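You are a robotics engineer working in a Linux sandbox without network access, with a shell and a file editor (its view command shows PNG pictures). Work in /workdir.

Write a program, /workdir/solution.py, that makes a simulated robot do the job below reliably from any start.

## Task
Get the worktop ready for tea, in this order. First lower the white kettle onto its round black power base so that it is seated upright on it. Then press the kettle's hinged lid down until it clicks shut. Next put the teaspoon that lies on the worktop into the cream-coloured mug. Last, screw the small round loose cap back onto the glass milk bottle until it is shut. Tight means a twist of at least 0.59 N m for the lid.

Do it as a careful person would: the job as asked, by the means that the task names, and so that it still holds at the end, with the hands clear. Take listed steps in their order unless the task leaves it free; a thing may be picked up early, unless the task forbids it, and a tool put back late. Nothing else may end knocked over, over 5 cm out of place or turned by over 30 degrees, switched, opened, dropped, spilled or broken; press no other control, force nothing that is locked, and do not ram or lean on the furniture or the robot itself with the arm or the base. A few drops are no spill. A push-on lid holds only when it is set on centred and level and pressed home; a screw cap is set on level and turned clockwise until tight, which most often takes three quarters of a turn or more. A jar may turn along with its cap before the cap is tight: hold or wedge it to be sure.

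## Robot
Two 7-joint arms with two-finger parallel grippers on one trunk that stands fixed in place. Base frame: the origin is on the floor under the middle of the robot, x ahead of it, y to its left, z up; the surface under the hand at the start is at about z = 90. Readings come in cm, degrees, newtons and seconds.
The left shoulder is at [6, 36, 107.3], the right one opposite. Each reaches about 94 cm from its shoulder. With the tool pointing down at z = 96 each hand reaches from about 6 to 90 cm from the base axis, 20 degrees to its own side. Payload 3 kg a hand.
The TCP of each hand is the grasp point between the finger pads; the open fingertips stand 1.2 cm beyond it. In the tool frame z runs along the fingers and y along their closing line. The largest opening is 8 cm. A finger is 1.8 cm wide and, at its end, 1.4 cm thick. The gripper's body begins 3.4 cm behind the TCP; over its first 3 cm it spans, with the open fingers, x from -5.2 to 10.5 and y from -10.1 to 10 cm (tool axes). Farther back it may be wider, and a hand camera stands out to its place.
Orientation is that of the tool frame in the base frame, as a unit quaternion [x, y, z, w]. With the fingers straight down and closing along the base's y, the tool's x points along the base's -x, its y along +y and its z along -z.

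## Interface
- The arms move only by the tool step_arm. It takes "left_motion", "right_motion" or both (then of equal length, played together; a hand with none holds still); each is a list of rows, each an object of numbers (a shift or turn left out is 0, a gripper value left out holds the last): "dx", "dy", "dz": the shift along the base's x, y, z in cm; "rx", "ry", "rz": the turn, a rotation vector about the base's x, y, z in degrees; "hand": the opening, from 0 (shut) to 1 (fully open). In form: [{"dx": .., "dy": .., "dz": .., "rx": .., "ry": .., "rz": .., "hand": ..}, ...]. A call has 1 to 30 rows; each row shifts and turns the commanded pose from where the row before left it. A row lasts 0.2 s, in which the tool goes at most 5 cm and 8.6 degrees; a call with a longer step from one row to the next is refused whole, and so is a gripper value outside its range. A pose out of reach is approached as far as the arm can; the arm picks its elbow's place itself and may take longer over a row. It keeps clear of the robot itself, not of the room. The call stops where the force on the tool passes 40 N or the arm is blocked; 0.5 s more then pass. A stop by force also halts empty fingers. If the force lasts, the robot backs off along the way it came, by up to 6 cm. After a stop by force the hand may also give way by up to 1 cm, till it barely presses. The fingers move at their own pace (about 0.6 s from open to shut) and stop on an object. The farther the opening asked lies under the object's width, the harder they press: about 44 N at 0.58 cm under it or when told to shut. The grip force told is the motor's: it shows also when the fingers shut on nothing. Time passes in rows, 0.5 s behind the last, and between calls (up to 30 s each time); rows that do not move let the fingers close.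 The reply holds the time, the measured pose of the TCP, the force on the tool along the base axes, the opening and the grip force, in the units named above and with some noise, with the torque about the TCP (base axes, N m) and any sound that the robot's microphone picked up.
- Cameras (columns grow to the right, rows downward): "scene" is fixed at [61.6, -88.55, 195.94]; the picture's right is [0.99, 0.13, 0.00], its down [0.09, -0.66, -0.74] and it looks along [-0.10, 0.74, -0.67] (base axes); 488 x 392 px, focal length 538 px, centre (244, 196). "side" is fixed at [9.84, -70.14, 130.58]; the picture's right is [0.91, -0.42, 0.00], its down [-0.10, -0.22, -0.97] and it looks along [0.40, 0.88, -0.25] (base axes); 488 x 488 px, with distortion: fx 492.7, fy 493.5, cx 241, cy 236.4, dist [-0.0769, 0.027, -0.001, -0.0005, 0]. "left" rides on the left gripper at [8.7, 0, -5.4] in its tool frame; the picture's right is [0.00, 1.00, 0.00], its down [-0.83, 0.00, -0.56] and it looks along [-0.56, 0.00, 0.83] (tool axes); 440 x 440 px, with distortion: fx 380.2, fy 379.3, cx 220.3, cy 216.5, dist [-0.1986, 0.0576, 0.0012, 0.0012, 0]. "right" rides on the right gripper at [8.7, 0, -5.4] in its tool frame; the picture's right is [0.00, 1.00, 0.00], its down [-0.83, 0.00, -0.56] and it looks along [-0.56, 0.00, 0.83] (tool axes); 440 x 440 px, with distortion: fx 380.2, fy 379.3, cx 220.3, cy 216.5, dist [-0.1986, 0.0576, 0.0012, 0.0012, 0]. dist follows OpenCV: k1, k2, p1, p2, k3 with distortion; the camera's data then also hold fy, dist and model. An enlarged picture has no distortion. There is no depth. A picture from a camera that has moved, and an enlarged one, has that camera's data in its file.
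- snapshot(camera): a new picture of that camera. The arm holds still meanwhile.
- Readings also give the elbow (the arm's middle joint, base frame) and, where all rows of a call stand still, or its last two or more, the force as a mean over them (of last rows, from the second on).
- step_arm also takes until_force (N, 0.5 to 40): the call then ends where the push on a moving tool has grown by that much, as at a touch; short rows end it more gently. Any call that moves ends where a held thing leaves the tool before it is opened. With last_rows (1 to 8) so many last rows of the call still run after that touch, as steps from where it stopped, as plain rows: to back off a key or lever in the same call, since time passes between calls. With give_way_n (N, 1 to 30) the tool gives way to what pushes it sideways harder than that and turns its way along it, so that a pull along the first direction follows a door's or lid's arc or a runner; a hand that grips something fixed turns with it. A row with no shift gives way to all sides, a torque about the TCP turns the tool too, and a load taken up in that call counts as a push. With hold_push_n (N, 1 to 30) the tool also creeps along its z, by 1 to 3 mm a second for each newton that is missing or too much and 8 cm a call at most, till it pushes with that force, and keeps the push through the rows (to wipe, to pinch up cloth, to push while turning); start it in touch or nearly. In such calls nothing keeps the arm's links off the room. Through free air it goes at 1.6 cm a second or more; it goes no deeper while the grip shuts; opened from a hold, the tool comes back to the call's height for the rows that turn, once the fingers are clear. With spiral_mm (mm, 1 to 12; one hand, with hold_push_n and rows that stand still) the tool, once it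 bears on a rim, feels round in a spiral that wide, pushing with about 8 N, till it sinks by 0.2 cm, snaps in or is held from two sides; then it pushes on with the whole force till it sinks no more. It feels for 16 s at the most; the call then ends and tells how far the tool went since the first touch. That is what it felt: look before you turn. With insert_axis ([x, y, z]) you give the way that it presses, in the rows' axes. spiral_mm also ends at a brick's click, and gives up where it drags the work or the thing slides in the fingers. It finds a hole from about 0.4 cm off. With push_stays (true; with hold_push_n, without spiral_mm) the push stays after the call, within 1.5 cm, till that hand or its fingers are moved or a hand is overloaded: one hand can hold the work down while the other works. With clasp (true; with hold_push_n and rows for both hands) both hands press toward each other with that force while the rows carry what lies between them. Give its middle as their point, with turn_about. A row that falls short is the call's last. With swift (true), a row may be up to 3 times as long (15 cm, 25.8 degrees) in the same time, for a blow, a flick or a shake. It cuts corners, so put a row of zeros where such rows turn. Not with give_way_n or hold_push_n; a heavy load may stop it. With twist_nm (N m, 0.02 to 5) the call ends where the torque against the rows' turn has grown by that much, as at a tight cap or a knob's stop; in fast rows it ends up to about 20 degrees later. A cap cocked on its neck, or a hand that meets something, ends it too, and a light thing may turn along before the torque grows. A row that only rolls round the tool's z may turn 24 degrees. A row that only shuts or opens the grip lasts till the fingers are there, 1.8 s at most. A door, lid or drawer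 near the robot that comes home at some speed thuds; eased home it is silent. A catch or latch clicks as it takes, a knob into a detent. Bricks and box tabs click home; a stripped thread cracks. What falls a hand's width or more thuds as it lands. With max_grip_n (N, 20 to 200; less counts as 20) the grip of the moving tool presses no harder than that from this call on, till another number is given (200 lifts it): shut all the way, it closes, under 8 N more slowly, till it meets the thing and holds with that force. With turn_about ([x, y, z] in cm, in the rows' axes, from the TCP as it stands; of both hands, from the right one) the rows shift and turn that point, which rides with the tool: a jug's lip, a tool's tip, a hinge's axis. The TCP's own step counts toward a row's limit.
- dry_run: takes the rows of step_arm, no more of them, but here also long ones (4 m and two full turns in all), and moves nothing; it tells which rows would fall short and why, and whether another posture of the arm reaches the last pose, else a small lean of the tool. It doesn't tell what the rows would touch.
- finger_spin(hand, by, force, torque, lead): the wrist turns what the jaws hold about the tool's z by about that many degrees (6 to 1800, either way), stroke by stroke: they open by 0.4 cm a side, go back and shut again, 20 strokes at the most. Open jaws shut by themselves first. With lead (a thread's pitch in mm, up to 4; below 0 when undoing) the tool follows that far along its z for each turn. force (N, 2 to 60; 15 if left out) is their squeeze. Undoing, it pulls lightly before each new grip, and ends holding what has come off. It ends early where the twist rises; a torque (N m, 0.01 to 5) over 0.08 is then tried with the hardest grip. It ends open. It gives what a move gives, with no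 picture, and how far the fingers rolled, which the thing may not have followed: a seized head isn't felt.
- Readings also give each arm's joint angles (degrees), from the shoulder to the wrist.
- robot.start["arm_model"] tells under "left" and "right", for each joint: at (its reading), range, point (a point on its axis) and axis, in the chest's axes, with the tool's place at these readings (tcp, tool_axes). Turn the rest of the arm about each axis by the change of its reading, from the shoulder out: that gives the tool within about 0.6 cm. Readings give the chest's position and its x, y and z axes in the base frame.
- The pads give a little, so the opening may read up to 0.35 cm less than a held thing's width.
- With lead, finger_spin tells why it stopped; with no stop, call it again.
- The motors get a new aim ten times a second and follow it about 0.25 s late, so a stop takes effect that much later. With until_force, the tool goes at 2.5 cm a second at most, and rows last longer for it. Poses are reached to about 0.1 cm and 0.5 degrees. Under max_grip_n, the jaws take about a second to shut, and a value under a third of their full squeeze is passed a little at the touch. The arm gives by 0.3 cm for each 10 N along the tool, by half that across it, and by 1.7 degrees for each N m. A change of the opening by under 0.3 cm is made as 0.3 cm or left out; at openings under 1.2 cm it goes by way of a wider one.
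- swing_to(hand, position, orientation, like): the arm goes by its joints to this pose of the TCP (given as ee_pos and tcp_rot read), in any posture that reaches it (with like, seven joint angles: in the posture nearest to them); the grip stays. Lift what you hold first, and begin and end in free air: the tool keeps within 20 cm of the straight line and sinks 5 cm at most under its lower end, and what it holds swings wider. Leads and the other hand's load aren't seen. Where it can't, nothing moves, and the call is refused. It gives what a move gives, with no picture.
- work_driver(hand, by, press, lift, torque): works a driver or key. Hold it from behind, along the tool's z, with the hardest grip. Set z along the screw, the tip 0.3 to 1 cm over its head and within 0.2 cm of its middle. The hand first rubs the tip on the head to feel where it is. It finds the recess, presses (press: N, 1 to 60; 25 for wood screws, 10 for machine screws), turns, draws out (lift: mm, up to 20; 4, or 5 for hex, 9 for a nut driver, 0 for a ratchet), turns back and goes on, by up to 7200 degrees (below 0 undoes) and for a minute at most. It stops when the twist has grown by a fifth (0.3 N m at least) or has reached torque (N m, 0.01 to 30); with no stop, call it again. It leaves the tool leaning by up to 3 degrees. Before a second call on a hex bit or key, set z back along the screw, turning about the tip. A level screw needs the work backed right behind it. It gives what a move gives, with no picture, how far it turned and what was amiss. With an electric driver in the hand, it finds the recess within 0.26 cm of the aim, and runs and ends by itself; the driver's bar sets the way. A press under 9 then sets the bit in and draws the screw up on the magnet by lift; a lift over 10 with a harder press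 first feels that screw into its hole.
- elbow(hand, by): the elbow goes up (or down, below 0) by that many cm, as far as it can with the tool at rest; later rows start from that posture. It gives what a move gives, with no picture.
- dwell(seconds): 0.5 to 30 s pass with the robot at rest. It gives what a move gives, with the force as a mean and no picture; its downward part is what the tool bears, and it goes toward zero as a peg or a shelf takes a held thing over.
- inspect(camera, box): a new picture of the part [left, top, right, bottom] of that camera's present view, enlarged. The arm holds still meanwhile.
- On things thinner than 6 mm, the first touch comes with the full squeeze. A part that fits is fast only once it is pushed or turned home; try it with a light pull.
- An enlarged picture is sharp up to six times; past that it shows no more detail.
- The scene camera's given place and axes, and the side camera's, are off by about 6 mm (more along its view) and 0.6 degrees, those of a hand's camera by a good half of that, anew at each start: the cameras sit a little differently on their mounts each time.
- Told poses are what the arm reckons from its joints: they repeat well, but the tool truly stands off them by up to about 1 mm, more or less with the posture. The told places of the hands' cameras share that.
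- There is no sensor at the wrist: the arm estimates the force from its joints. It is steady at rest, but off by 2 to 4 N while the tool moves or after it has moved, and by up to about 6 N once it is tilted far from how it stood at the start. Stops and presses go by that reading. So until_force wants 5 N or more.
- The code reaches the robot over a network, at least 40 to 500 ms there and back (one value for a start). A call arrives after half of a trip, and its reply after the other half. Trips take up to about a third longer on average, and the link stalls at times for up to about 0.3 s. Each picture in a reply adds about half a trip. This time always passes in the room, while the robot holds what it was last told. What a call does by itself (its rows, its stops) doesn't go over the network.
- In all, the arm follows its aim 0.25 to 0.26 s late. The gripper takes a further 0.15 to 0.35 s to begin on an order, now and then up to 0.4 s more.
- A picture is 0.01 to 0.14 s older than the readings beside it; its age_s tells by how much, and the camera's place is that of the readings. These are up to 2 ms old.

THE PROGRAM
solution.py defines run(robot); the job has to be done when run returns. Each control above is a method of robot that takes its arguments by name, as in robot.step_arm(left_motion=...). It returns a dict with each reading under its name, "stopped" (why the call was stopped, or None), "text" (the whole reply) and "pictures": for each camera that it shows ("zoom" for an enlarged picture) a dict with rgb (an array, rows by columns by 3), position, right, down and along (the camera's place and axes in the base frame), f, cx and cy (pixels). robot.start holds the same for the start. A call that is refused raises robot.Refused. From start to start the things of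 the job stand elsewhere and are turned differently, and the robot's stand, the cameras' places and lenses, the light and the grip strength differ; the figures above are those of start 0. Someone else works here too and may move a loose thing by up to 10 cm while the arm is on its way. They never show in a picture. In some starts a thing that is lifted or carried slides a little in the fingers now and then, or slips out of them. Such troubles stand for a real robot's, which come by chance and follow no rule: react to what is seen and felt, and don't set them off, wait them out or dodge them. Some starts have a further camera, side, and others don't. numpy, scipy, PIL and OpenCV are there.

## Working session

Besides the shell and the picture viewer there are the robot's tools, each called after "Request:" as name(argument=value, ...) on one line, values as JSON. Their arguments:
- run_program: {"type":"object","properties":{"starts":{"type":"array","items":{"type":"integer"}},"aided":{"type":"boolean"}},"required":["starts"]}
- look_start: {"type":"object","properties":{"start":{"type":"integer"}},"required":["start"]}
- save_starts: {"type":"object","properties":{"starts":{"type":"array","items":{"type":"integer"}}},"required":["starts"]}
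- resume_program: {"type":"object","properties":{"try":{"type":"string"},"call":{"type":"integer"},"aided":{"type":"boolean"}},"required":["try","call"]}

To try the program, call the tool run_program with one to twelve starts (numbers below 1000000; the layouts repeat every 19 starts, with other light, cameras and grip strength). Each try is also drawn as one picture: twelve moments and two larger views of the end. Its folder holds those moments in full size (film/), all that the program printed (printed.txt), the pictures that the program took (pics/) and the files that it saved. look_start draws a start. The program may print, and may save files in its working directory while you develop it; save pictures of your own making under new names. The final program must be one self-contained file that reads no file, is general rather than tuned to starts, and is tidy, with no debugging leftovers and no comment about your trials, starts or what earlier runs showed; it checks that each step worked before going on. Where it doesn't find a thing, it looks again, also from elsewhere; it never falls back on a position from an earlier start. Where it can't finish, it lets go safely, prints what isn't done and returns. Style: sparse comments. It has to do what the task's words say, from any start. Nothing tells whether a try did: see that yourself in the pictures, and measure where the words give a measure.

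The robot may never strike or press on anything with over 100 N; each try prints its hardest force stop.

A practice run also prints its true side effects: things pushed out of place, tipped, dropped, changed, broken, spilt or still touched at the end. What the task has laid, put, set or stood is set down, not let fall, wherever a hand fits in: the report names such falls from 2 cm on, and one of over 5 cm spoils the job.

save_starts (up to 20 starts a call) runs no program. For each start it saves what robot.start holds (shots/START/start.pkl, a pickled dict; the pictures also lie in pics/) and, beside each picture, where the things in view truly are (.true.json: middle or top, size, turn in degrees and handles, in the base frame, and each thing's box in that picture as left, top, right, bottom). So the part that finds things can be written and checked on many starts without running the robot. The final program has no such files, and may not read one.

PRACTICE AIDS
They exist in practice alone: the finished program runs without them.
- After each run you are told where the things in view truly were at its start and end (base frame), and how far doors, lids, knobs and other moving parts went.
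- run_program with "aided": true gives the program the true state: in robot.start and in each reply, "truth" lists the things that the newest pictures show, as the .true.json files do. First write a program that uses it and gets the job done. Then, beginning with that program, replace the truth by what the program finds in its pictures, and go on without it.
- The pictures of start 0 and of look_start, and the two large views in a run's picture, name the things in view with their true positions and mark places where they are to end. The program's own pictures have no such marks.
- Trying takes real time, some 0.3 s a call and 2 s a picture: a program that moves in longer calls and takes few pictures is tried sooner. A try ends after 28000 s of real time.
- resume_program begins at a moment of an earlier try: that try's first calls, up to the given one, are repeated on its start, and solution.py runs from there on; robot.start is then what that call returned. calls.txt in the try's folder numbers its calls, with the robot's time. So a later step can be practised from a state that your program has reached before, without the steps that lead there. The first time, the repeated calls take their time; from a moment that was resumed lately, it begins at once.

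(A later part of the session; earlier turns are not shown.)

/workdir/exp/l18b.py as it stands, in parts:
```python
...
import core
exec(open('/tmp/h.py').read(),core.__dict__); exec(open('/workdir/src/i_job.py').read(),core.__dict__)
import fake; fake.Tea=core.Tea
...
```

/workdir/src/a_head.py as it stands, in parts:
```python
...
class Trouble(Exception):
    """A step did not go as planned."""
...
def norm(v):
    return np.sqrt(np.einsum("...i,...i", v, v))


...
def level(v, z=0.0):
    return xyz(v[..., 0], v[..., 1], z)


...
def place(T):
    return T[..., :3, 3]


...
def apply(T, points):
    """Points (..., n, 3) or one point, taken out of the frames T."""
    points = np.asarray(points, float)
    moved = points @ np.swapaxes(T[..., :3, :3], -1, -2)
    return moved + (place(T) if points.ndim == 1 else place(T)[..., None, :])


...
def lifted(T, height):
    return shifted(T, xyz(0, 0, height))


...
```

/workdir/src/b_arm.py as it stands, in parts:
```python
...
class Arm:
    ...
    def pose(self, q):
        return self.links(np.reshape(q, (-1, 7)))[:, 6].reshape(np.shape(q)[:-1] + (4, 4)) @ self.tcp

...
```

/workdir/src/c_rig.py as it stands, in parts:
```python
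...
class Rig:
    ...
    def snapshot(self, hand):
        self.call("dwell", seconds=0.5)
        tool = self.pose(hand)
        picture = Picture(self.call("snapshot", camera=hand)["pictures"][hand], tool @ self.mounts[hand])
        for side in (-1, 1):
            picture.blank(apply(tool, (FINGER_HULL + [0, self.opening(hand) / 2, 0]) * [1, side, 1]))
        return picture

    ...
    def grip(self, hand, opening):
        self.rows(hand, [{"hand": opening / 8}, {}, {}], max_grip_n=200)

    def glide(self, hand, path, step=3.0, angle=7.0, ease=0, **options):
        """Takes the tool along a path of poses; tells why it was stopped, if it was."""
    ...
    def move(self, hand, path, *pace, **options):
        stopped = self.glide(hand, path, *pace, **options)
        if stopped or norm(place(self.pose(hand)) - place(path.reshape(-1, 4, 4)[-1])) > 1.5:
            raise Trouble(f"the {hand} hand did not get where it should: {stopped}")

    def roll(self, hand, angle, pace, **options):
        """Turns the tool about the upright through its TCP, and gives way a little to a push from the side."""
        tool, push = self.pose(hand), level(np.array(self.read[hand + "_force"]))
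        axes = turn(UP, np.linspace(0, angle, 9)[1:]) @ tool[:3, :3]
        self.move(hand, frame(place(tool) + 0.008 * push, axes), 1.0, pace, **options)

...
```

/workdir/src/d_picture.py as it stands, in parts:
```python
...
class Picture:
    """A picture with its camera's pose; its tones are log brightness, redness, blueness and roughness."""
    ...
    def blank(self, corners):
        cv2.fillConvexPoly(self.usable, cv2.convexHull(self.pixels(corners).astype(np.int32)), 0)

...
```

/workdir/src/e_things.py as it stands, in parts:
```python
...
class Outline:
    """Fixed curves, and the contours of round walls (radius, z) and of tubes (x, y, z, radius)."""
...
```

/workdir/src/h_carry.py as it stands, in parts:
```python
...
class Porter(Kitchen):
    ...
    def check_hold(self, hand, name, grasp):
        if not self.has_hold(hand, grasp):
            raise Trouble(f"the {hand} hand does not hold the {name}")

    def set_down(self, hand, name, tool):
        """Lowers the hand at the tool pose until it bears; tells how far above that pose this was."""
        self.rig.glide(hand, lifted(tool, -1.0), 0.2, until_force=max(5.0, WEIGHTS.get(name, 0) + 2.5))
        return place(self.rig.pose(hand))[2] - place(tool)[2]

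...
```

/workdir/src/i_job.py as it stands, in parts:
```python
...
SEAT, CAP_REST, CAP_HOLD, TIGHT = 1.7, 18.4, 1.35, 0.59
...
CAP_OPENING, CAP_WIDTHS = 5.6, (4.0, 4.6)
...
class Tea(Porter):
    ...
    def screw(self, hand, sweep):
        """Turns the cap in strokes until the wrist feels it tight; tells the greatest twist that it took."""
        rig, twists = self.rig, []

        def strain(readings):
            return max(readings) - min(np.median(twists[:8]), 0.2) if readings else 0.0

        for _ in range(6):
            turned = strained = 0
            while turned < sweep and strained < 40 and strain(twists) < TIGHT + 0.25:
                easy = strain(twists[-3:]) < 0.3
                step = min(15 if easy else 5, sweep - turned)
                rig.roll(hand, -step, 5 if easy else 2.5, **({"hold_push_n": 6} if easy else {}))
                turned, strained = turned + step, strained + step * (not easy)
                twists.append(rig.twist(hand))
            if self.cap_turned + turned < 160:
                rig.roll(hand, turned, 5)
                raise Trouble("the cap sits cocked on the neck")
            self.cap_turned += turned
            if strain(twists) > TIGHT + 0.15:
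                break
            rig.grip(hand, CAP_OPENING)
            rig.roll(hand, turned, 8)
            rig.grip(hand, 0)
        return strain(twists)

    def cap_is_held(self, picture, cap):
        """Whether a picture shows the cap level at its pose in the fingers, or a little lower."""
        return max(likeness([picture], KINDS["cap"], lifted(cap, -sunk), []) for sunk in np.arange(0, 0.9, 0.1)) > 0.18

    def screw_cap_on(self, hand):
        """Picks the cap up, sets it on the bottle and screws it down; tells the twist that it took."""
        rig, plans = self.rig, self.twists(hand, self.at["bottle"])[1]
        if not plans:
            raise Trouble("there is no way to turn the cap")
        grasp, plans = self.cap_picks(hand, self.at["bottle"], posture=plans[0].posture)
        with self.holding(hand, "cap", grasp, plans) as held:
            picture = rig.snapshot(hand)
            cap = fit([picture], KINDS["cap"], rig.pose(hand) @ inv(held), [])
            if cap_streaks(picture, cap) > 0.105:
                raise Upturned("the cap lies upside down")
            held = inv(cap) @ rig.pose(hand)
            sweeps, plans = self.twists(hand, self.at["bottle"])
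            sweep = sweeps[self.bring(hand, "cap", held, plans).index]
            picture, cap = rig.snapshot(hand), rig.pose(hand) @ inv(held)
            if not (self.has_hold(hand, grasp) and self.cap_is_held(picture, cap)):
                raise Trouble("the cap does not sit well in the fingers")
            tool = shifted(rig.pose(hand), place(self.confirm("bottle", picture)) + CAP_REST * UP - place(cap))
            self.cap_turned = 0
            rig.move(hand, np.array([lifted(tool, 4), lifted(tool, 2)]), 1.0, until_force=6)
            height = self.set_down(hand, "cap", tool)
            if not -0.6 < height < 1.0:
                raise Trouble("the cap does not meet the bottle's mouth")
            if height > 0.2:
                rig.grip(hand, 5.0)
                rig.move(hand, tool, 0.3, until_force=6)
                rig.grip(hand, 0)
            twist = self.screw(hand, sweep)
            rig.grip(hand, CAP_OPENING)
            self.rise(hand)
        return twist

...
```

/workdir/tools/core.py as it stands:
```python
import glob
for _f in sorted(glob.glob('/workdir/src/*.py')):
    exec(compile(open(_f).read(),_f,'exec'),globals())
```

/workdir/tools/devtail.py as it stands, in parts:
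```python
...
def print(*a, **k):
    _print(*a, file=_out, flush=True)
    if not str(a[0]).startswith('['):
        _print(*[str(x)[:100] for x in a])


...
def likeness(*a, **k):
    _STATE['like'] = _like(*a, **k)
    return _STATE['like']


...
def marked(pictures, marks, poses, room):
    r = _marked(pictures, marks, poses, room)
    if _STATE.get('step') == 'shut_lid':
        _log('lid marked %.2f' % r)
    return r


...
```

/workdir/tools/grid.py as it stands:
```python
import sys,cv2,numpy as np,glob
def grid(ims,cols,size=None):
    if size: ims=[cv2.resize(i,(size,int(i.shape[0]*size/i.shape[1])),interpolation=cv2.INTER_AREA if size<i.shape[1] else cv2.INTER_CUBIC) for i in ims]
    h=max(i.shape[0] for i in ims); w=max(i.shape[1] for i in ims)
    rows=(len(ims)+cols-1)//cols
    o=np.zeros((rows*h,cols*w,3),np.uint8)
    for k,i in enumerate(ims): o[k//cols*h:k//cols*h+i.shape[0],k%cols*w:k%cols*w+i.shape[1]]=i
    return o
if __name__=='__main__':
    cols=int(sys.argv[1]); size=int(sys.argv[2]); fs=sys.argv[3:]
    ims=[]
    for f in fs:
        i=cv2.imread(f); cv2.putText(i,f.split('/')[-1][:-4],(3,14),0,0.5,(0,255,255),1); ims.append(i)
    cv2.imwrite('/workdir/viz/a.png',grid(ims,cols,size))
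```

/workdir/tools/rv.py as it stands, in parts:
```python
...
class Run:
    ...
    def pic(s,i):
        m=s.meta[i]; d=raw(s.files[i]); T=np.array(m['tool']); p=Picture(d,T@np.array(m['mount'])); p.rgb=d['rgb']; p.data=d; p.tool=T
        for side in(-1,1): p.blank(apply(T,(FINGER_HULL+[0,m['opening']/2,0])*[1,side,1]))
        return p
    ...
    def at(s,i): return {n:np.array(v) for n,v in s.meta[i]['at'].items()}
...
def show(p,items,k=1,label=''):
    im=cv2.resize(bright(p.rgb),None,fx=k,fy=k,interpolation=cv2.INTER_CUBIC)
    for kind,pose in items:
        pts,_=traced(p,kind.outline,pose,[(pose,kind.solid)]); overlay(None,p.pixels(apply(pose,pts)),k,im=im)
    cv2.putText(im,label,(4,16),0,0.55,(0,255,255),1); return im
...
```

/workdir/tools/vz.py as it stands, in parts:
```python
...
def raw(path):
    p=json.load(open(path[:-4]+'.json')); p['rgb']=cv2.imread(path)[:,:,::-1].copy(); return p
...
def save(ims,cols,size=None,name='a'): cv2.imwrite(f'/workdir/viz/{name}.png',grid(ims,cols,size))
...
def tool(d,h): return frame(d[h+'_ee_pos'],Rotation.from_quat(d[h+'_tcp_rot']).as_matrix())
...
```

```bash
cd /workdir && cat tools/rv.py; cat > exp/neck.py <<'E'
import sys,re,glob; sys.path.insert(0,'/workdir/tools')
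from rv import *
kind=KINDS['bottle']
NECK=kind._replace(outline=Outline([arc(1.8,18.7),arc(1.9,17.25)]))
rows=[]
for d in sorted(glob.glob('runs/05[356]_*')+glob.glob('runs/045_*')):
    try:
        txt=open(d+'/log.txt').read(); R=Run(int(d[5:8]),int(d.split('start')[1]))
    except Exception as e: continue
    m=re.findall(r'p(\d+)\] cap_is_held .*? at \[(.*?)\]\n.*confirm bottle (\S+) at \[(.*?)\]\n(?:.*\n)?.*set_down \w+ (\S+) (?:.*\n){1,5}?.*screwed \S+ sweep \d+ \[(.*?)\]',txt)
    if not m: continue
    n,cap,sc,bot,h,end=m[-1]; f=lambda s:np.array(s.split(),float)
    i=int(n)-1; p=R.pic(i); A=R.at(i)['bottle']; tool=np.array(R.meta[i]['tool'])
    end=f(end)
    s=fit([p],kind,A,[]); nk=fit([p],NECK,A,[])
    loc=lambda v:(tool[:3,:3].T@level(v))[:2]
    off=f(cap)[:3]-place(tool)
    print(d[5:],R.meta[i]['hand'][0],'h',h,'capoff',loc(off),'prior',loc(place(A)-end),'comb',loc(f(bot)[:3]-end),'single',loc(place(s)-end),'neck',loc(place(nk)-end),'%.2f %.2f'%(likeness([p],kind,s,[]),likeness([p],NECK,nk,[])))
    rows.append([loc(off),loc(place(A)-end),loc(f(bot)[:3]-end),loc(place(s)-end),loc(place(nk)-end)])
r=np.array(rows); print(r.mean(0),r.std(0)); print((r-r[:,:1]).mean(0),(r-r[:,:1]).std(0))
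E
OMP_NUM_THREADS=1 python3 exp/neck.py
```

```text
import sys; sys.path.insert(0,'/workdir/tools')
from vz import *
import os
def run_dir(r,s=None): return glob.glob(f'/workdir/runs/{int(r):03d}_start{"*" if s is None else s}')[0]
class Run:
    def __init__(s,r,st=None):
        s.dir=run_dir(r,st); s.meta=json.load(open(s.dir+'/meta.json')); s.start=int(s.dir.split('start')[1])
        s.files=sorted((f for f in glob.glob(s.dir+'/pics/*.png') if not os.path.basename(f).startswith('000_')),key=lambda f:int(os.path.basename(f).split('_')[0]))[-len(s.meta):]
        s.room=np.array(s.meta[-1]['room']) if s.meta[-1]['room'] else None
    def pic(s,i):
        m=s.meta[i]; d=raw(s.files[i]); T=np.array(m['tool']); p=Picture(d,T@np.array(m['mount'])); p.rgb=d['rgb']; p.data=d; p.tool=T
        for side in(-1,1): p.blank(apply(T,(FINGER_HULL+[0,m['opening']/2,0])*[1,side,1]))
        return p
    def things(s,i):
        th={}
        for m in s.meta[:i+1]:
            for t in m['truth'] or []:
                if wanted(t,s.room): th[t['name']]=t
        return th
    def truth(s,i): return true_poses(s.things(i))
    def at(s,i): return {n:np.array(v) for n,v in s.meta[i]['at'].items()}
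    def tagged(s,t): return [i for i,m in enumerate(s.meta) if m['tag']==t]
def show(p,items,k=1,label=''):
    im=cv2.resize(bright(p.rgb),None,fx=k,fy=k,interpolation=cv2.INTER_CUBIC)
    for kind,pose in items:
        pts,_=traced(p,kind.outline,pose,[(pose,kind.solid)]); overlay(None,p.pixels(apply(pose,pts)),k,im=im)
    cv2.putText(im,label,(4,16),0,0.55,(0,255,255),1); return im
def wanted(t,room):
    if t['name']=='lid': return t['size'][0]<6
    if t['name']=='mug': return norm(apply(inv(room),np.array(t['centre']))[:2]-[-16.4,-68.6])>4
    return True
045_start2001 r h 0.42 capoff [-0.06 -0.05] prior [ 0.03 -0.12] comb [ 0.03 -0.13] single [ 0.23 -0.02] neck [ 0.2  -0.07] 0.48 0.48
045_start2002 r h -0.18 capoff [-0.03  0.02] prior [ 0.13 -0.01] comb [0.1  0.01] single [ 0.3  -0.02] neck [ 0.31 -0.03] 0.51 0.53
045_start2003 r h 0.42 capoff [-0.1   0.12] prior [ 0.13 -0.03] comb [ 0.14 -0.08] single [ 0.03 -0.09] neck [ 0.01 -0.05] 0.40 0.41
045_start2004 r h 0.34 capoff [-0.12  0.06] prior [0.13 0.04] comb [0.22 0.04] single [0.24 0.03] neck [ 0.07 -0.04] 0.43 0.49
045_start2005 r h 0.35 capoff [0.17 0.07] prior [ 0.22 -0.03] comb [ 0.28 -0.03] single [ 0.31 -0.03] neck [ 0.29 -0.05] 0.54 0.49
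045_start2006 l h 0.58 capoff [ 0.01 -0.05] prior [-0.16 -0.4 ] comb [ 0.06 -0.1 ] single [0.19 0.01] neck [-0.03  0.06] 0.48 0.43
045_start2007 l h 0.38 capoff [ 0.   -0.11] prior [-0.04 -0.26] comb [ 0.03 -0.18] single [ 0.09 -0.18] neck [-0.11 -0.18] 0.51 0.32
045_start2008 r h 0.40 capoff [-0.07  0.02] prior [ 0.12 -0.04] comb [ 0.1  -0.08] single [ 0.11 -0.08] neck [0.07 0.  ] 0.40 0.48
045_start2009 r h -0.20 capoff [ 0.15 -0.03] prior [-0.03 -0.03] comb [ 0.01 -0.04] single [ 0.21 -0.04] neck [ 0.22 -0.06] 0.44 0.51
053_start2010 l h -0.17 capoff [ 0.02 -0.1 ] prior [-0.16  0.03] comb [-0.1  -0.07] single [ 0.08 -0.12] neck [-0.15 -0.07] 0.50 0.42
053_start2011 r h -0.13 capoff [-0.06  0.03] prior [ 0.22 -0.03] comb [ 0.2  -0.08] single [ 0.39 -0.11] neck [ 0.37 -0.11] 0.41 0.43
053_start2012 r h -0.20 capoff [-0.08  0.  ] prior [ 0.1  -0.08] comb [ 0.08 -0.09] single [ 0.3  -0.11] neck [ 0.03 -0.09] 0.39 0.43
053_start2013 l h 0.36 capoff [-0.03 -0.01] prior [0.05 0.12] comb [0.05 0.12] single [-0.01  0.07] neck [-0.01  0.07] 0.34 0.43
053_start2014 l h 0.56 capoff [ 0.08 -0.12] prior [-0.11 -0.09] comb [-0.12 -0.05] single [ 0.08 -0.12] neck [ 0.07 -0.05] 0.55 0.43
053_start2015 r h 0.35 capoff [-0.13  0.11] prior [ 0.17 -0.1 ] comb [ 0.2  -0.08] single [ 0.21 -0.1 ] neck [ 0.03 -0.03] 0.46 0.57
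053_start2016 r h 0.41 capoff [0.01 0.05] prior [0.04 0.06] comb [0.01 0.05] single [0.17 0.07] neck [0.22 0.01] 0.43 0.52
053_start2017 l h 0.38 capoff [0.06 0.1 ] prior [0.03 0.03] comb [0.05 0.03] single [0.26 0.02] neck [0.27 0.  ] 0.42 0.35
053_start2018 r h 0.40 capoff [-0.01 -0.05] prior [0.19 0.09] comb [0.27 0.07] single [0.06 0.07] neck [0.02 0.08] 0.40 0.53
053_start2019 l h 0.36 capoff [0.03 0.09] prior [-0.11 -0.  ] comb [ 0.04 -0.03] single [ 0.05 -0.02] neck [0.08 0.03] 0.35 0.41
055_start2020 r h 0.40 capoff [-0.08 -0.06] prior [0.27 0.23] comb [0.17 0.01] single [ 0.21 -0.03] neck [ 0.21 -0.04] 0.42 0.40
055_start2021 r h -0.06 capoff [ 0.08 -0.04] prior [-0.1  -0.05] comb [-0.08 -0.02] single [-0.06 -0.02] neck [-0.06 -0.04] 0.37 0.48
055_start2022 r h -0.19 capoff [-0.06  0.01] prior [-0.05  0.08] comb [-0.04  0.06] single [0.03 0.07] neck [ 0.23 -0.03] 0.40 0.44
055_start2023 r h 0.35 capoff [-0.13 -0.07] prior [0.24 0.05] comb [ 0.19 -0.05] single [ 0.21 -0.11] neck [ 0.2  -0.06] 0.54 0.51
055_start2024 l h 0.39 capoff [ 0.11 -0.09] prior [0.06 0.01] comb [0.08 0.05] single [0.27 0.02] neck [0.07 0.04] 0.43 0.50
055_start2025 r h 0.36 capoff [-0.14 -0.06] prior [0.51 0.09] comb [0.37 0.06] single [0.37 0.07] neck [0.4  0.04] 0.51 0.41
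055_start2026 l h -0.22 capoff [-0.07 -0.04] prior [-0.05 -0.02] comb [-0.02 -0.01] single [ 0.19 -0.03] neck [-0.03 -0.01] 0.44 0.38
055_start2027 r h 0.37 capoff [-0.    0.01] prior [ 0.16 -0.02] comb [ 0.16 -0.02] single [0.29 0.06] neck [0.06 0.08] 0.46 0.46
055_start2028 l h 0.35 capoff [-0.01 -0.06] prior [-0.12  0.44] comb [-0.11  0.22] single [0.07 0.09] neck [-0.14  0.11] 0.62 0.41
055_start2029 l h -0.22 capoff [0.12 0.  ] prior [-0.03 -0.08] comb [-0.02 -0.08] single [ 0.14 -0.09] neck [-0.03 -0.08] 0.41 0.39
055_start2030 r h -0.16 capoff [0.08 0.02] prior [ 0.04 -0.01] comb [ 0.05 -0.03] single [ 0.1  -0.06] neck [0.23 0.01] 0.41 0.50
056_start2032 l h -0.17 capoff [ 0.07 -0.02] prior [0.09 0.05] comb [0.09 0.04] single [ 0.26 -0.  ] neck [0.26 0.03] 0.37 0.36
056_start2033 r h -0.19 capoff [ 0.   -0.01] prior [-0.04  0.06] comb [-0.    0.03] single [0.29 0.02] neck [0.27 0.03] 0.49 0.47
056_start2034 r h 0.36 capoff [ 0.01 -0.01] prior [0.02 0.08] comb [0.02 0.07] single [-0.06  0.  ] neck [-0.06  0.  ] 0.38 0.54
056_start2035 r h -0.16 capoff [-0.03 -0.02] prior [-0.01  0.02] comb [-0.02  0.02] single [0.17 0.01] neck [-0.06 -0.  ] 0.42 0.50
056_start2036 l h -0.18 capoff [ 0.04 -0.09] prior [-0.09  0.  ] comb [-0.09 -0.03] single [ 0.12 -0.03] neck [ 0.13 -0.05] 0.42 0.38
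056_start2037 r h 0.48 capoff [-0.09  0.16] prior [0.17 0.08] comb [0.28 0.06] single [0.27 0.05] neck [0.02 0.05] 0.44 0.44
056_start2038 l h -0.18 capoff [0.13 0.02] prior [ 0.01 -0.03] comb [ 0.08 -0.05] single [ 0.25 -0.1 ] neck [ 0.27 -0.07] 0.45 0.40
056_start2039 r h 0.39 capoff [-0.08  0.04] prior [0.09 0.1 ] comb [0.31 0.07] single [0.29 0.06] neck [0.29 0.06] 0.50 0.43
056_start2040 r h -0.16 capoff [-0.04  0.05] prior [ 0.03 -0.01] comb [0.05 0.02] single [0.08 0.02] neck [-0.11  0.02] 0.44 0.48
056_start2041 l h 0.41 capoff [-0.06 -0.11] prior [-0.09 -0.02] comb [-0.04  0.02] single [-0.01  0.04] neck [-0.04  0.03] 0.33 0.51
056_start2042 r h -0.18 capoff [-0.05  0.02] prior [0.15 0.03] comb [ 0.11 -0.05] single [ 0.12 -0.07] neck [ 0.15 -0.04] 0.47 0.37
056_start2043 l h 0.37 capoff [-0.03 -0.04] prior [0.12 0.07] comb [0.17 0.01] single [0.18 0.02] neck [-0.01  0.05] 0.44 0.37
[[-0.01 -0.01]
 [ 0.06  0.01]
 [ 0.08 -0.01]
 [ 0.17 -0.02]
 [ 0.1  -0.01]] [[0.08 0.07]
 [0.13 0.12]
 [0.12 0.07]
 [0.11 0.07]
 [0.15 0.06]]
[[ 0.    0.  ]
 [ 0.06  0.01]
 [ 0.09 -0.  ]
 [ 0.18 -0.01]
 [ 0.11 -0.  ]] [[0.   0.  ]
 [0.18 0.14]
 [0.17 0.1 ]
 [0.14 0.09]
 [0.16 0.08]]
```

```bash
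cd /workdir && cat > solution.py <<'E'
import numpy as np
def run(robot):
    r = robot.start
    def go(r, p, n=3, **k):
        d = (np.array(p) - r["left_ee_pos"]) / n
        return robot.step_arm(left_motion=[dict(dx=d[0], dy=d[1], dz=d[2])] * n, **k)
    for k, (rad, ang) in enumerate([(0.2, 0), (0.2, 100), (0.35, 180), (0.35, 280), (0.5, 20), (0.5, 135), (0.5, 200), (0.65, 300), (0.65, 0), (0.8, 180)]):
        x, y = 66.28 + rad * np.cos(np.radians(ang)), 13.70 + rad * np.sin(np.radians(ang))
        r = go(r, r["left_ee_pos"][:2] + [110.7], 2)
        r = go(r, [x, y, 110.7], 1)
        r = go(r, [x, y, 108.7], 10, until_force=5)
        a, t = r["left_ee_pos"], r["t"]
        r = robot.step_arm(left_motion=[{}] * 3, hold_push_n=6, spiral_mm=7)
        print(rad, ang, a, "->", r["left_ee_pos"], "%.1f s" % (r["t"] - t), r["left_force"], r["left_gripper_width"], r["right_ee_pos"], (r["stopped"] or "")[28:90])
        if k in (3, 6, 9):
            robot.snapshot(camera="left")
    r = go(r, np.add(r["left_ee_pos"], [0, 0, 0.8]), 8, until_force=8)
    print(r["left_ee_pos"], r["left_force"], r["stopped"])
E
```

```text
(no output)
```

Request:
resume_program(try="057_start2048", call=252)

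```text
start 2048: the program ran to its end; ended at 633 s after 44 calls; force stops 0; side effects: milk bottle was pushed out of place; milk bottle is still touched; milk bottle/cap is still touched; picture: runs/061_start2048/film.png
truly, at the start (base frame, cm): kettle middle [13.9, 70.7, 99.8], turned 20.0 degrees; kettle base top [47.0, 103.3, 91.7], turned -161.0 degrees; kettle lid middle [15.9, 71.5, 115.6], turned to 81.8 degrees (shut 0.0, open 82.0); teaspoon middle [45.0, 33.6, 90.7], turned -143.0 degrees; mug middle [38.4, 48.0, 94.7], turned -147.0 degrees; glass milk bottle middle [63.1, 50.4, 99.4], turned -143.0 degrees
truly, at the end (base frame, cm): kettle middle [49.3, 101.0, 101.4], turned -47.0 degrees; kettle lid middle [47.4, 103.1, 111.5], turned to -0.0 degrees (shut 0.0, open 82.0); mug middle [38.4, 48.0, 94.7], turned -147.0 degrees; glass milk bottle middle [66.2, 14.0, 99.4], turned -145.0 degrees; lid middle [66.1, 13.9, 109.7], turned -42.0 degrees; washing up bowl middle [90.9, 40.0, 97.5], turned -45.0 degrees
truly, parts that move: kettle lid turns from 0 (shut) to 82 (open) degrees: 81.8 at the start, -0 to 81.8 on the way, -0 at the end
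0.2 0 [66.56, 13.67, 110.08] -> [66.3, 13.66, 109.52] 3.9 s [-0.1, 0.3, 0.5] 4.25 [66.17, 13.66, 96.85] : it sank and bears again, or is held from two sides; the comm
0.2 100 [66.2, 13.86, 110.08] -> [66.29, 13.61, 109.56] 5.5 s [1.5, 0.3, 0.4] 4.25 [66.17, 13.64, 96.84] : it sank and bears again, or is held from two sides; the comm
0.35 180 [65.92, 13.7, 110.1] -> [66.23, 13.54, 109.57] 5.4 s [1.9, 0.5, 0.6] 4.25 [66.14, 13.7, 96.85] : it sank and bears again, or is held from two sides; the comm
0.35 280 [66.33, 13.32, 110.09] -> [66.28, 13.73, 109.55] 6.5 s [-0.3, 0.4, 0.9] 4.25 [66.17, 13.79, 96.86] : it sank and bears again, or is held from two sides; the comm
0.5 20 [66.76, 13.82, 110.09] -> [66.32, 13.82, 109.59] 10.6 s [0.5, 0.0, 2.5] 4.25 [66.16, 13.84, 96.86] : it sank and bears again, or is held from two sides; the comm
0.5 135 [65.93, 14.0, 110.12] -> [66.24, 13.77, 109.55] 5.5 s [0.2, 1.3, 1.6] 4.25 [66.12, 13.81, 96.85] : it sank and bears again, or is held from two sides; the comm
0.5 200 [65.81, 13.52, 110.13] -> [66.21, 13.73, 109.56] 8.3 s [1.6, 1.0, 0.7] 4.25 [66.11, 13.82, 96.86] : it sank and bears again, or is held from two sides; the comm
0.65 300 [66.6, 13.15, 110.13] -> [67.1, 13.37, 110.11] 17.3 s [-0.4, 1.5, 7.0] 4.25 [66.06, 13.85, 96.83] 
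0.65 0 [66.98, 13.66, 110.12] -> [67.48, 13.94, 110.11] 17.3 s [0.2, 1.5, 8.9] 4.25 [66.06, 13.85, 96.83] 
0.8 180 [65.48, 13.7, 110.1] -> [66.11, 13.74, 109.57] 13.4 s [-0.2, -1.3, 0.8] 4.25 [66.03, 13.85, 96.84] : it sank and bears again, or is held from two sides; the comm
[66.09, 13.75, 110.39] [-0.5, -1.8, -0.4] None
```

```bash
cd /workdir; python3 - <<'E'
import cv2, numpy as np, glob
fs=sorted(glob.glob('runs/061_start2048/pics/*left.png'))
ims=[cv2.resize(cv2.imread(f)[140:,70:370],(450,450),interpolation=cv2.INTER_CUBIC) for f in fs[-3:]]
cv2.imwrite('viz/b2048.png',np.hstack(ims))
fs=sorted(glob.glob('runs/057_start2051/pics/*left.png'))
print([int(np.median(cv2.imread(f))) for f in fs])
print([round(float((cv2.imread(f).min(2)>245).mean()),2) for f in fs])
E
cat runs/057_start2051/pics/002_left.json; cat tools/vz.py tools/core1.py | head -80
```

```text
[255, 255, 255, 255, 255, 255, 255, 255, 255, 255, 255, 254, 255, 254, 255, 255, 255, 255, 255, 255, 255, 255, 255, 254, 255, 255, 255, 255, 254, 255, 255, 255, 254, 255, 255, 255, 255, 254, 254, 255, 255, 255, 254, 255, 255, 255, 255, 255, 255, 255, 255, 255, 255, 255, 254, 255, 255, 255, 254, 255, 254, 255, 254, 255, 255, 255, 255, 254, 255, 255, 255, 255, 255, 255, 255, 255, 255, 255, 255, 255, 255, 255, 255, 255, 255, 255, 255, 255, 255, 255, 255, 255, 255, 255, 255, 255, 254, 255, 254, 255, 255, 255, 255, 255, 254, 255, 254, 255, 254, 255, 255, 255, 255, 255, 255, 255, 255, 254, 255, 255, 255, 255, 255, 255, 255, 255, 254, 255, 255, 255, 255, 255, 255, 255, 255, 255, 255, 255, 255, 255]
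[0.79, 0.8, 0.87, 0.72, 0.88, 0.7, 0.86, 0.74, 0.84, 0.7, 0.85, 0.7, 0.85, 0.61, 0.86, 0.75, 0.83, 0.74, 0.82, 0.73, 0.77, 0.72, 0.82, 0.68, 0.75, 0.73, 0.79, 0.79, 0.67, 0.84, 0.74, 0.85, 0.69, 0.8, 0.76, 0.71, 0.8, 0.66, 0.69, 0.79, 0.69, 0.81, 0.64, 0.8, 0.76, 0.81, 0.74, 0.79, 0.83, 0.71, 0.76, 0.75, 0.69, 0.73, 0.65, 0.84, 0.74, 0.82, 0.67, 0.83, 0.61, 0.81, 0.64, 0.84, 0.72, 0.69, 0.73, 0.62, 0.82, 0.72, 0.87, 0.77, 0.85, 0.83, 0.86, 0.76, 0.77, 0.76, 0.75, 0.71, 0.72, 0.77, 0.69, 0.81, 0.72, 0.81, 0.75, 0.85, 0.72, 0.81, 0.77, 0.79, 0.75, 0.75, 0.77, 0.76, 0.67, 0.81, 0.68, 0.82, 0.7, 0.79, 0.81, 0.81, 0.68, 0.8, 0.68, 0.85, 0.69, 0.77, 0.75, 0.69, 0.81, 0.73, 0.83, 0.78, 0.85, 0.67, 0.85, 0.7, 0.79, 0.87, 0.82, 0.73, 0.73, 0.81, 0.66, 0.8, 0.76, 0.86, 0.75, 0.76, 0.78, 0.78, 0.72, 0.82, 0.84, 0.69, 0.71, 0.74]
{"position": [34.3, 49.87, 144.76], "right": [-0.0029, 1.0, -0.0006], "down": [0.8263, 0.0028, 0.5632], "along": [0.5632, 0.0011, -0.8263], "f": 380.2, "cx": 220.3, "cy": 216.5, "fy": 379.3, "dist": [-0.1986, 0.0576, 0.0012, 0.0012, 0], "model": "radial", "age_s": 0.033}import sys; sys.path.insert(0,'/workdir/tools')
from core import *
from grid import grid
import pickle,json,glob,time
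np.set_printoptions(precision=2,suppress=True,linewidth=200)
def load(s): return pickle.load(open(f'/workdir/shots/{s}/start.pkl','rb'))
def truth(s):
    th={}
    for f in glob.glob(f'/workdir/shots/{s}/pics/*.true.json'):
        for t in json.load(open(f))['things']: th[t['name']]=t
    return th
def raw(path):
    p=json.load(open(path[:-4]+'.json')); p['rgb']=cv2.imread(path)[:,:,::-1].copy(); return p
def bright(rgb,g=.65): return (255*(rgb[:,:,::-1]/255.)**g).astype(np.uint8).copy()
def overlay(rgb,pix,k=2,col=(0,255,0),im=None):
    if im is None: im=cv2.resize(bright(rgb),None,fx=k,fy=k,interpolation=cv2.INTER_CUBIC)
    for u in pix.reshape(-1,2): cv2.circle(im,tuple(((u+.5)*k*16-8).astype(int).tolist()),8,col,-1,cv2.LINE_AA,4)
    return im
def save(ims,cols,size=None,name='a'): cv2.imwrite(f'/workdir/viz/{name}.png',grid(ims,cols,size))
TIMER={0:(69,48),1:(69,53),2:(64,58),3:(69,53),4:(64,48),6:(69,48),7:(74,48),8:(69,53),9:(69,53),10:(69,48),11:(74,48),12:(74,53),13:(74,48),14:(69,53),16:(64,48),17:(64,48),18:(69,53)}
def true_room(s):
    s%=19
    return (upright([44,124.2,90],45) if s in(5,15) else upright([TIMER[s][0]+40.5,TIMER[s][1]+7.5,90],0))@frame([0,1.4,0])
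def tool(d,h): return frame(d[h+'_ee_pos'],Rotation.from_quat(d[h+'_tcp_rot']).as_matrix())
def startpics(d):
    out=[]
    for h in HANDS:
        data=d['pictures'][h]; T=tool(d,h); m=true_mount(data,inv(T)@camera_pose(data),8); p=Picture(data,T@m); p.rgb=data['rgb']
        for s in(-1,1): p.blank(apply(T,(FINGER_HULL+[0,4,0])*[1,s,1]))
        out.append(p)
    for c in('scene','side'):
        if c in d['pictures']: data=d['pictures'][c]; p=Picture(data,camera_pose(data)); p.rgb=data['rgb']; out.append(p)
    return out
def plane(p,F,axes,ur,vr,ppc,step=2,at=(0,0,0)):
    U,V=np.meshgrid(np.arange(ur[0],ur[1],1/ppc),np.arange(vr[1],vr[0],-1/ppc))
    P=np.zeros(U.shape+(3,))+at; P[...,axes[0]]=U; P[...,axes[1]]=V
    m=p.pixels(apply(F,P)).astype(np.float32); im=bright(cv2.remap(p.rgb,m,None,cv2.INTER_CUBIC)); o=im.copy()
    for a in np.arange(np.ceil(ur[0]/step)*step,ur[1]+.01,step):
        x=int(round((a-ur[0])*ppc)); cv2.line(o,(x,0),(x,o.shape[0]),(0,255,255),1); cv2.putText(im,'%g'%a,(x+1,10),0,0.35,(255,255,0),1)
    for a in np.arange(np.ceil(vr[0]/step)*step,vr[1]+.01,step):
        y=int(round((vr[1]-a)*ppc)); cv2.line(o,(0,y),(o.shape[1],y),(0,255,255),1); cv2.putText(im,'%g'%a,(0,y-1),0,0.35,(255,255,0),1)
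    return cv2.addWeighted(im,0.82,o,0.18,0)

NAMES={'kettle':'kettle','base':'kettle base','mug':'mug','spoon':'teaspoon','bottle':'glass milk bottle','cap':'lid','timer':'kitchen timer'}
def true_poses(th,room=None):
    out={}
    for n,k in NAMES.items():
        if k not in th: continue
        t=th[k]; c=np.array(t.get('centre',t.get('top')),float); y=t.get('yaw',0)
        c[2]=t['foot_top_z'][0] if 'foot_top_z' in t else c[2]-1.7
        out[n]=upright(c-{'kettle':3.1,'mug':1.9}.get(n,0)*heading(y),y)
    if room is not None:
        out.setdefault('cap',room@frame([-54.5,-73.9,0])); out.setdefault('timer',room@frame([-40.5,-8.9,0])); out['basin']=room@frame([-28,-93.2,0]); out['scale']=room@frame([-34.3,-41.9,0])
    return out
import glob
for _f in sorted(glob.glob('/workdir/old/src1/*.py')):
    exec(compile(open(_f).read(),_f,'exec'),globals())
```

View /workdir/viz/b2048.png

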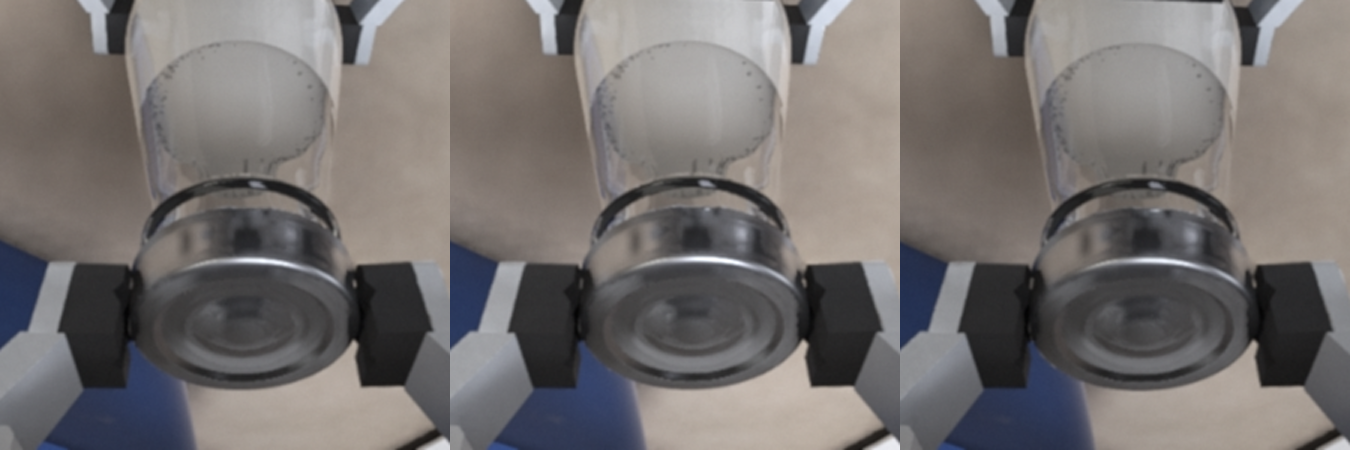

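```bash
cd /workdir && python3 - <<'E'
p='src/i_job.py'; s=open(p).read()
old='''            if strain(twists) > TIGHT + 0.15:
                break
            rig.grip(hand, CAP_OPENING)
            rig.roll(hand, turned, 8)
            rig.grip(hand, 0)
        return strain(twists)
'''
new='''            if strain(twists) > TIGHT + 0.15:
                break
            tool = rig.pose(hand)
            if easy and not rig.glide(hand, lifted(tool, 0.8), 0.1, until_force=8):
                raise Trouble("the cap comes off at a light pull")
            rig.grip(hand, CAP_OPENING)
            rig.move(hand, lifted(tool, -0.1))
            rig.roll(hand, turned, 8)
            rig.grip(hand, 0)
            self.check_hold(hand, "cap", Grasp(None, CAP_OPENING, CAP_WIDTHS))
        return strain(twists)
'''
assert old in s; s=s.replace(old,new)
old='''            self.cap_turned = 0
            rig.move(hand, np.array([lifted(tool, 4), lifted(tool, 2)]), 1.0, until_force=6)
            height = self.set_down(hand, "cap", tool)
            if not -0.6 < height < 1.0:
                raise Trouble("the cap does not meet the bottle's mouth")
            if height > 0.2:
                rig.grip(hand, 5.0)
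                rig.move(hand, tool, 0.3, until_force=6)
                rig.grip(hand, 0)
            twist = self.screw(hand, sweep)
'''
new='''            self.cap_turned = 0
            self.seat_cap(hand, tool)
            twist = self.screw(hand, sweep)
'''
assert old in s; s=s.replace(old,new)
old='''    def screw_cap_on(self, hand):
'''
new='''    def seat_cap(self, hand, tool):
        """Lowers the cap onto the bottle, feels round if it bears on the rim, and grips it anew if it hangs low."""
        rig = self.rig
        rig.move(hand, np.array([lifted(tool, 4), lifted(tool, 2)]), 1.0, until_force=6)
        height = self.set_down(hand, "cap", tool)
        if not -0.6 < height < 1.3:
            raise Trouble("the cap does not meet the bottle's mouth")
        if height > 0.15 and "sank" not in str(rig.rows(hand, [{}] * 3, hold_push_n=6, spiral_mm=7)["stopped"]):
            raise Trouble("the cap does not settle on the bottle's mouth")
        here = rig.pose(hand)
        if place(here)[2] > place(tool)[2] + 0.2:
            rig.grip(hand, 5.0)
            rig.move(hand, lifted(here, place(tool)[2] - place(here)[2]), 0.3, until_force=6)
            rig.grip(hand, 0)

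    def screw_cap_on(self, hand):
'''
assert old in s; s=s.replace(old,new)
open(p,'w').write(s)
E
cat tools/core.py; cat > exp/glare.py <<'E'
import sys,re,glob; sys.path.insert(0,'/workdir/tools')
from rv import *
def wash(R,i,g=2.75,mask=False):
    m=R.meta[i]; d=raw(R.files[i]); T=np.array(m['tool'])
    rgb=d['rgb'].astype(float)*g*135/np.clip(np.median(raw(R.dir+'/pics/000_%s.png'%m['hand'])['rgb']),100,170)
    d['rgb']=rgb.clip(0,255).astype(np.uint8)
    p=Picture(d,T@np.array(m['mount'])); p.rgb=d['rgb']
    if mask: p.usable*=1-cv2.erode((d['rgb'].min(2)>240).astype(np.uint8),np.ones((9,9)))
    for side in(-1,1): p.blank(apply(T,(FINGER_HULL+[0,m['opening']/2,0])*[1,side,1]))
    return p
if __name__=='__main__':
  ims=[]
  for st in map(int,sys.argv[1:]):
    R=Run(56,st)
    for i,m in enumerate(R.meta):
        tag=m['tag']
        if tag.startswith(('confirm','locate')):
            n=tag.split()[1]; A=R.at(i).get(n)
            if A is None: continue
            kind=KINDS[n]; p=R.pic(i); s=fit([p],kind,A,[]); out='%d %3d %-15s %s %.2f m%.2f'%(st,i,tag,m['hand'][0],likeness([p],kind,s,[]),marked([p],kind.marks,s,R.room))
            for mask in (0,1):
                w=wash(R,i,mask=mask); f=fit([w],kind,A,[])
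                out+=' | %.2f m%.2f err %.2f'%(likeness([w],kind,f,[]),marked([w],kind.marks,f,R.room),norm(place(f)-place(s)))
            print(out)
            if st==int(sys.argv[1]): ims.append(show(w,[],0.7,tag))
        elif tag in('inhand','capheld','inmug') and st==int(sys.argv[1]): ims.append(show(wash(R,i),[],0.7,tag))
  save(ims,6)
E
OMP_NUM_THREADS=1 python3 exp/glare.py 2034 2036 2039
```

```text
import glob
for _f in sorted(glob.glob('/workdir/src/*.py')):
    exec(compile(open(_f).read(),_f,'exec'),globals())
2034   8 locate kettle   l 0.63 m1.00 | 0.47 m0.53 err 0.06 | 0.56 m0.51 err 0.05
2034   9 locate base     l 0.45 m1.00 | 0.45 m1.00 err 0.00 | 0.45 m0.78 err 0.00
2034  10 confirm kettle  l 0.63 m1.00 | 0.34 m0.96 err 0.34 | 0.43 m0.21 err 0.35
2034  11 confirm kettle  l 0.69 m0.50 | 0.33 m0.50 err 0.38 | 0.45 m0.37 err 0.42
2034  12 locate kettle   l 0.54 m0.98 | 0.37 m0.38 err 0.38 | 0.41 m0.36 err 0.27
2034  13 confirm kettle  l 0.60 m0.89 | 0.45 m0.33 err 0.07 | 0.42 m0.08 err 0.99
2034  14 confirm kettle  l 0.54 m0.77 | 0.40 m0.25 err 0.08 | 0.44 m0.06 err 0.10
2034  30 locate kettle   l 0.61 m1.00 | 0.56 m0.84 err 0.04 | 0.44 m0.46 err 0.48
2034  37 locate mug      l 0.66 m1.00 | 0.16 m0.16 err 0.45 | 0.31 m0.37 err 0.27
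2034  38 locate spoon    r 0.46 m1.00 | 0.07 m0.11 err 0.05 | 0.07 m0.53 err 0.70
2034  39 confirm spoon   r 0.48 m1.00 | 0.16 m0.53 err 0.16 | 0.19 m0.44 err 0.25
2034  48 locate cap      r 0.54 m1.00 | 0.08 m0.05 err 0.44 | 0.26 m0.11 err 0.19
2034  49 locate bottle   r 0.44 m1.00 | 0.34 m0.49 err 0.13 | 0.37 m0.65 err 0.11
2034  50 confirm bottle  l 0.41 m0.67 | 0.35 m0.09 err 0.00 | 0.46 m0.15 err 0.07
2034  51 confirm bottle  l 0.54 m0.50 | 0.46 m0.17 err 0.06 | 0.57 m0.45 err 0.08
2034  52 confirm bottle  l 0.57 m0.11 | 0.23 m0.32 err 0.12 | 0.38 m0.42 err 0.21
2034  53 confirm bottle  l 0.55 m0.16 | 0.22 m0.32 err 0.20 | 0.46 m0.35 err 0.17
2034  54 confirm cap     r 0.39 m0.98 | 0.43 m0.15 err 0.20 | 0.43 m0.46 err 0.20
2034  56 confirm bottle  r 0.38 m0.91 | 0.20 m0.47 err 0.23 | 0.28 m0.44 err 0.23
2034  62 locate bottle   l 0.49 m1.00 | 0.14 m0.19 err 0.25 | 0.21 m0.30 err 0.25
2034  63 confirm bottle  l 0.49 m0.97 | 0.06 m0.09 err 0.00 | 0.18 m0.62 err 0.00
2034  64 confirm bottle  l 0.55 m1.00 | 0.14 m0.09 err 0.11 | 0.39 m0.37 err 0.46
2034  65 locate bottle   r 0.41 m0.95 | 0.23 m0.34 err 0.07 | 0.33 m0.52 err 0.07
2036   8 locate kettle   l 0.66 m1.00 | 0.50 m0.60 err 0.01 | 0.59 m0.61 err 0.07
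2036   9 locate base     l 0.78 m1.00 | 0.80 m1.00 err 0.00 | 0.80 m0.90 err 0.00
2036  10 confirm kettle  l 0.62 m0.90 | 0.52 m0.71 err 0.03 | 0.61 m0.15 err 0.05
2036  11 confirm kettle  l 0.60 m0.49 | 0.52 m0.31 err 0.58 | 0.59 m0.23 err 0.08
2036  12 locate kettle   l 0.18 m0.78 | 0.17 m0.50 err 0.18 | 0.24 m0.37 err 0.64
2036  13 confirm kettle  l 0.59 m0.89 | 0.48 m0.87 err 0.16 | 0.57 m0.78 err 0.16
2036  14 confirm kettle  l 0.69 m1.00 | 0.60 m0.85 err 0.07 | 0.68 m0.85 err 0.08
2036  27 locate kettle   l 0.62 m0.87 | 0.70 m0.51 err 0.31 | 0.70 m0.34 err 0.31
2036  34 locate mug      l 0.75 m1.00 | 0.19 m0.10 err 0.17 | 0.36 m0.20 err 0.08
2036  35 locate spoon    l 0.47 m0.99 | 0.12 m0.35 err 0.07 | 0.19 m0.19 err 0.08
2036  36 confirm spoon   r 0.56 m1.00 | 0.39 m0.61 err 0.05 | 0.43 m0.44 err 0.23
2036  46 locate cap      r 0.58 m0.95 | 0.03 m0.04 err 0.25 | 0.14 m0.20 err 0.25
2036  47 locate bottle   r 0.53 m1.00 | 0.27 m0.44 err 0.31 | 0.34 m0.63 err 0.31
2036  48 confirm bottle  l 0.58 m1.00 | 0.23 m0.37 err 0.01 | 0.40 m0.62 err 0.01
2036  49 confirm bottle  l 0.57 m1.00 | 0.39 m0.40 err 0.01 | 0.47 m0.84 err 0.00
2036  50 confirm bottle  r 0.52 m0.65 | 0.19 m0.32 err 0.70 | 0.32 m0.42 err 0.22
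2036  51 confirm bottle  r 0.59 m0.65 | 0.12 m0.32 err 0.55 | 0.14 m0.42 err 0.78
2036  52 confirm cap     l 0.53 m0.95 | 0.25 m0.09 err 0.17 | 0.29 m0.25 err 0.17
2036  54 confirm bottle  l 0.42 m1.00 | 0.15 m0.42 err 0.02 | 0.22 m0.35 err 0.00
2036  60 locate bottle   l 0.46 m1.00 | 0.12 m0.18 err 0.02 | 0.38 m0.24 err 0.00
2036  61 confirm bottle  l 0.49 m0.71 | -0.01 m0.12 err 0.23 | -0.02 m0.65 err 0.78
2036  62 confirm bottle  l 0.56 m0.96 | 0.17 m0.12 err 0.14 | 0.42 m0.28 err 0.14
2036  63 locate bottle   l 0.53 m1.00 | 0.07 m0.13 err 0.32 | 0.10 m0.37 err 0.15
2039   8 locate kettle   l 0.50 m1.00 | 0.37 m0.96 err 0.04 | 0.43 m0.93 err 0.03
2039   9 locate base     l 0.64 m1.00 | 0.64 m1.00 err 0.03 | 0.64 m1.00 err 0.03
2039  10 confirm kettle  l 0.62 m1.00 | 0.56 m0.93 err 0.44 | 0.63 m0.38 err 0.42
2039  11 confirm kettle  l 0.59 m0.27 | 0.49 m0.22 err 0.22 | 0.60 m0.18 err 0.01
2039  12 locate kettle   l 0.51 m1.00 | 0.39 m0.78 err 0.19 | 0.35 m0.77 err 0.28
2039  13 confirm kettle  l 0.69 m1.00 | 0.55 m0.69 err 0.08 | 0.62 m0.11 err 0.11
2039  14 confirm kettle  l 0.53 m0.90 | 0.45 m0.61 err 0.09 | 0.50 m0.60 err 0.07
2039  27 locate kettle   l 0.57 m1.00 | 0.66 m0.79 err 0.17 | 0.55 m0.78 err 0.54
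2039  34 locate mug      l 0.73 m1.00 | 0.24 m0.09 err 0.37 | 0.46 m0.53 err 0.02
2039  35 locate spoon    r 0.57 m1.00 | 0.51 m0.92 err 0.02 | 0.51 m0.39 err 0.02
2039  36 confirm spoon   r 0.61 m1.00 | 0.51 m0.75 err 0.00 | 0.52 m0.32 err 0.00
2039  45 locate cap      r 0.59 m1.00 | 0.15 m0.09 err 0.41 | 0.19 m0.20 err 0.14
2039  46 locate bottle   r 0.46 m1.00 | 0.28 m0.49 err 0.06 | 0.35 m0.65 err 0.06
2039  47 confirm bottle  r 0.52 m1.00 | 0.28 m0.49 err 0.01 | 0.37 m1.00 err 0.01
2039  48 confirm bottle  r 0.50 m0.83 | 0.30 m0.39 err 0.01 | 0.40 m0.50 err 0.01
2039  49 confirm bottle  l 0.39 m0.65 | 0.08 m0.32 err 0.51 | 0.21 m0.42 err 0.56
2039  50 confirm bottle  l 0.46 m0.65 | 0.03 m0.32 err 0.69 | 0.14 m0.42 err 0.59
2039  51 confirm cap     r 0.45 m1.00 | 0.45 m0.18 err 0.00 | 0.45 m0.52 err 0.00
2039  53 confirm bottle  r 0.50 m1.00 | 0.38 m0.49 err 0.03 | 0.43 m1.00 err 0.03
2039  59 locate bottle   r 0.50 m1.00 | 0.28 m0.49 err 0.05 | 0.34 m0.65 err 0.05
2039  60 confirm bottle  r 0.50 m0.81 | 0.20 m0.33 err 0.05 | 0.30 m0.51 err 0.06
2039  61 confirm bottle  r 0.54 m0.75 | 0.24 m0.18 err 0.03 | 0.46 m0.19 err 0.03
2039  62 locate bottle   r 0.44 m1.00 | 0.26 m0.38 err 0.05 | 0.36 m0.56 err 0.05
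```

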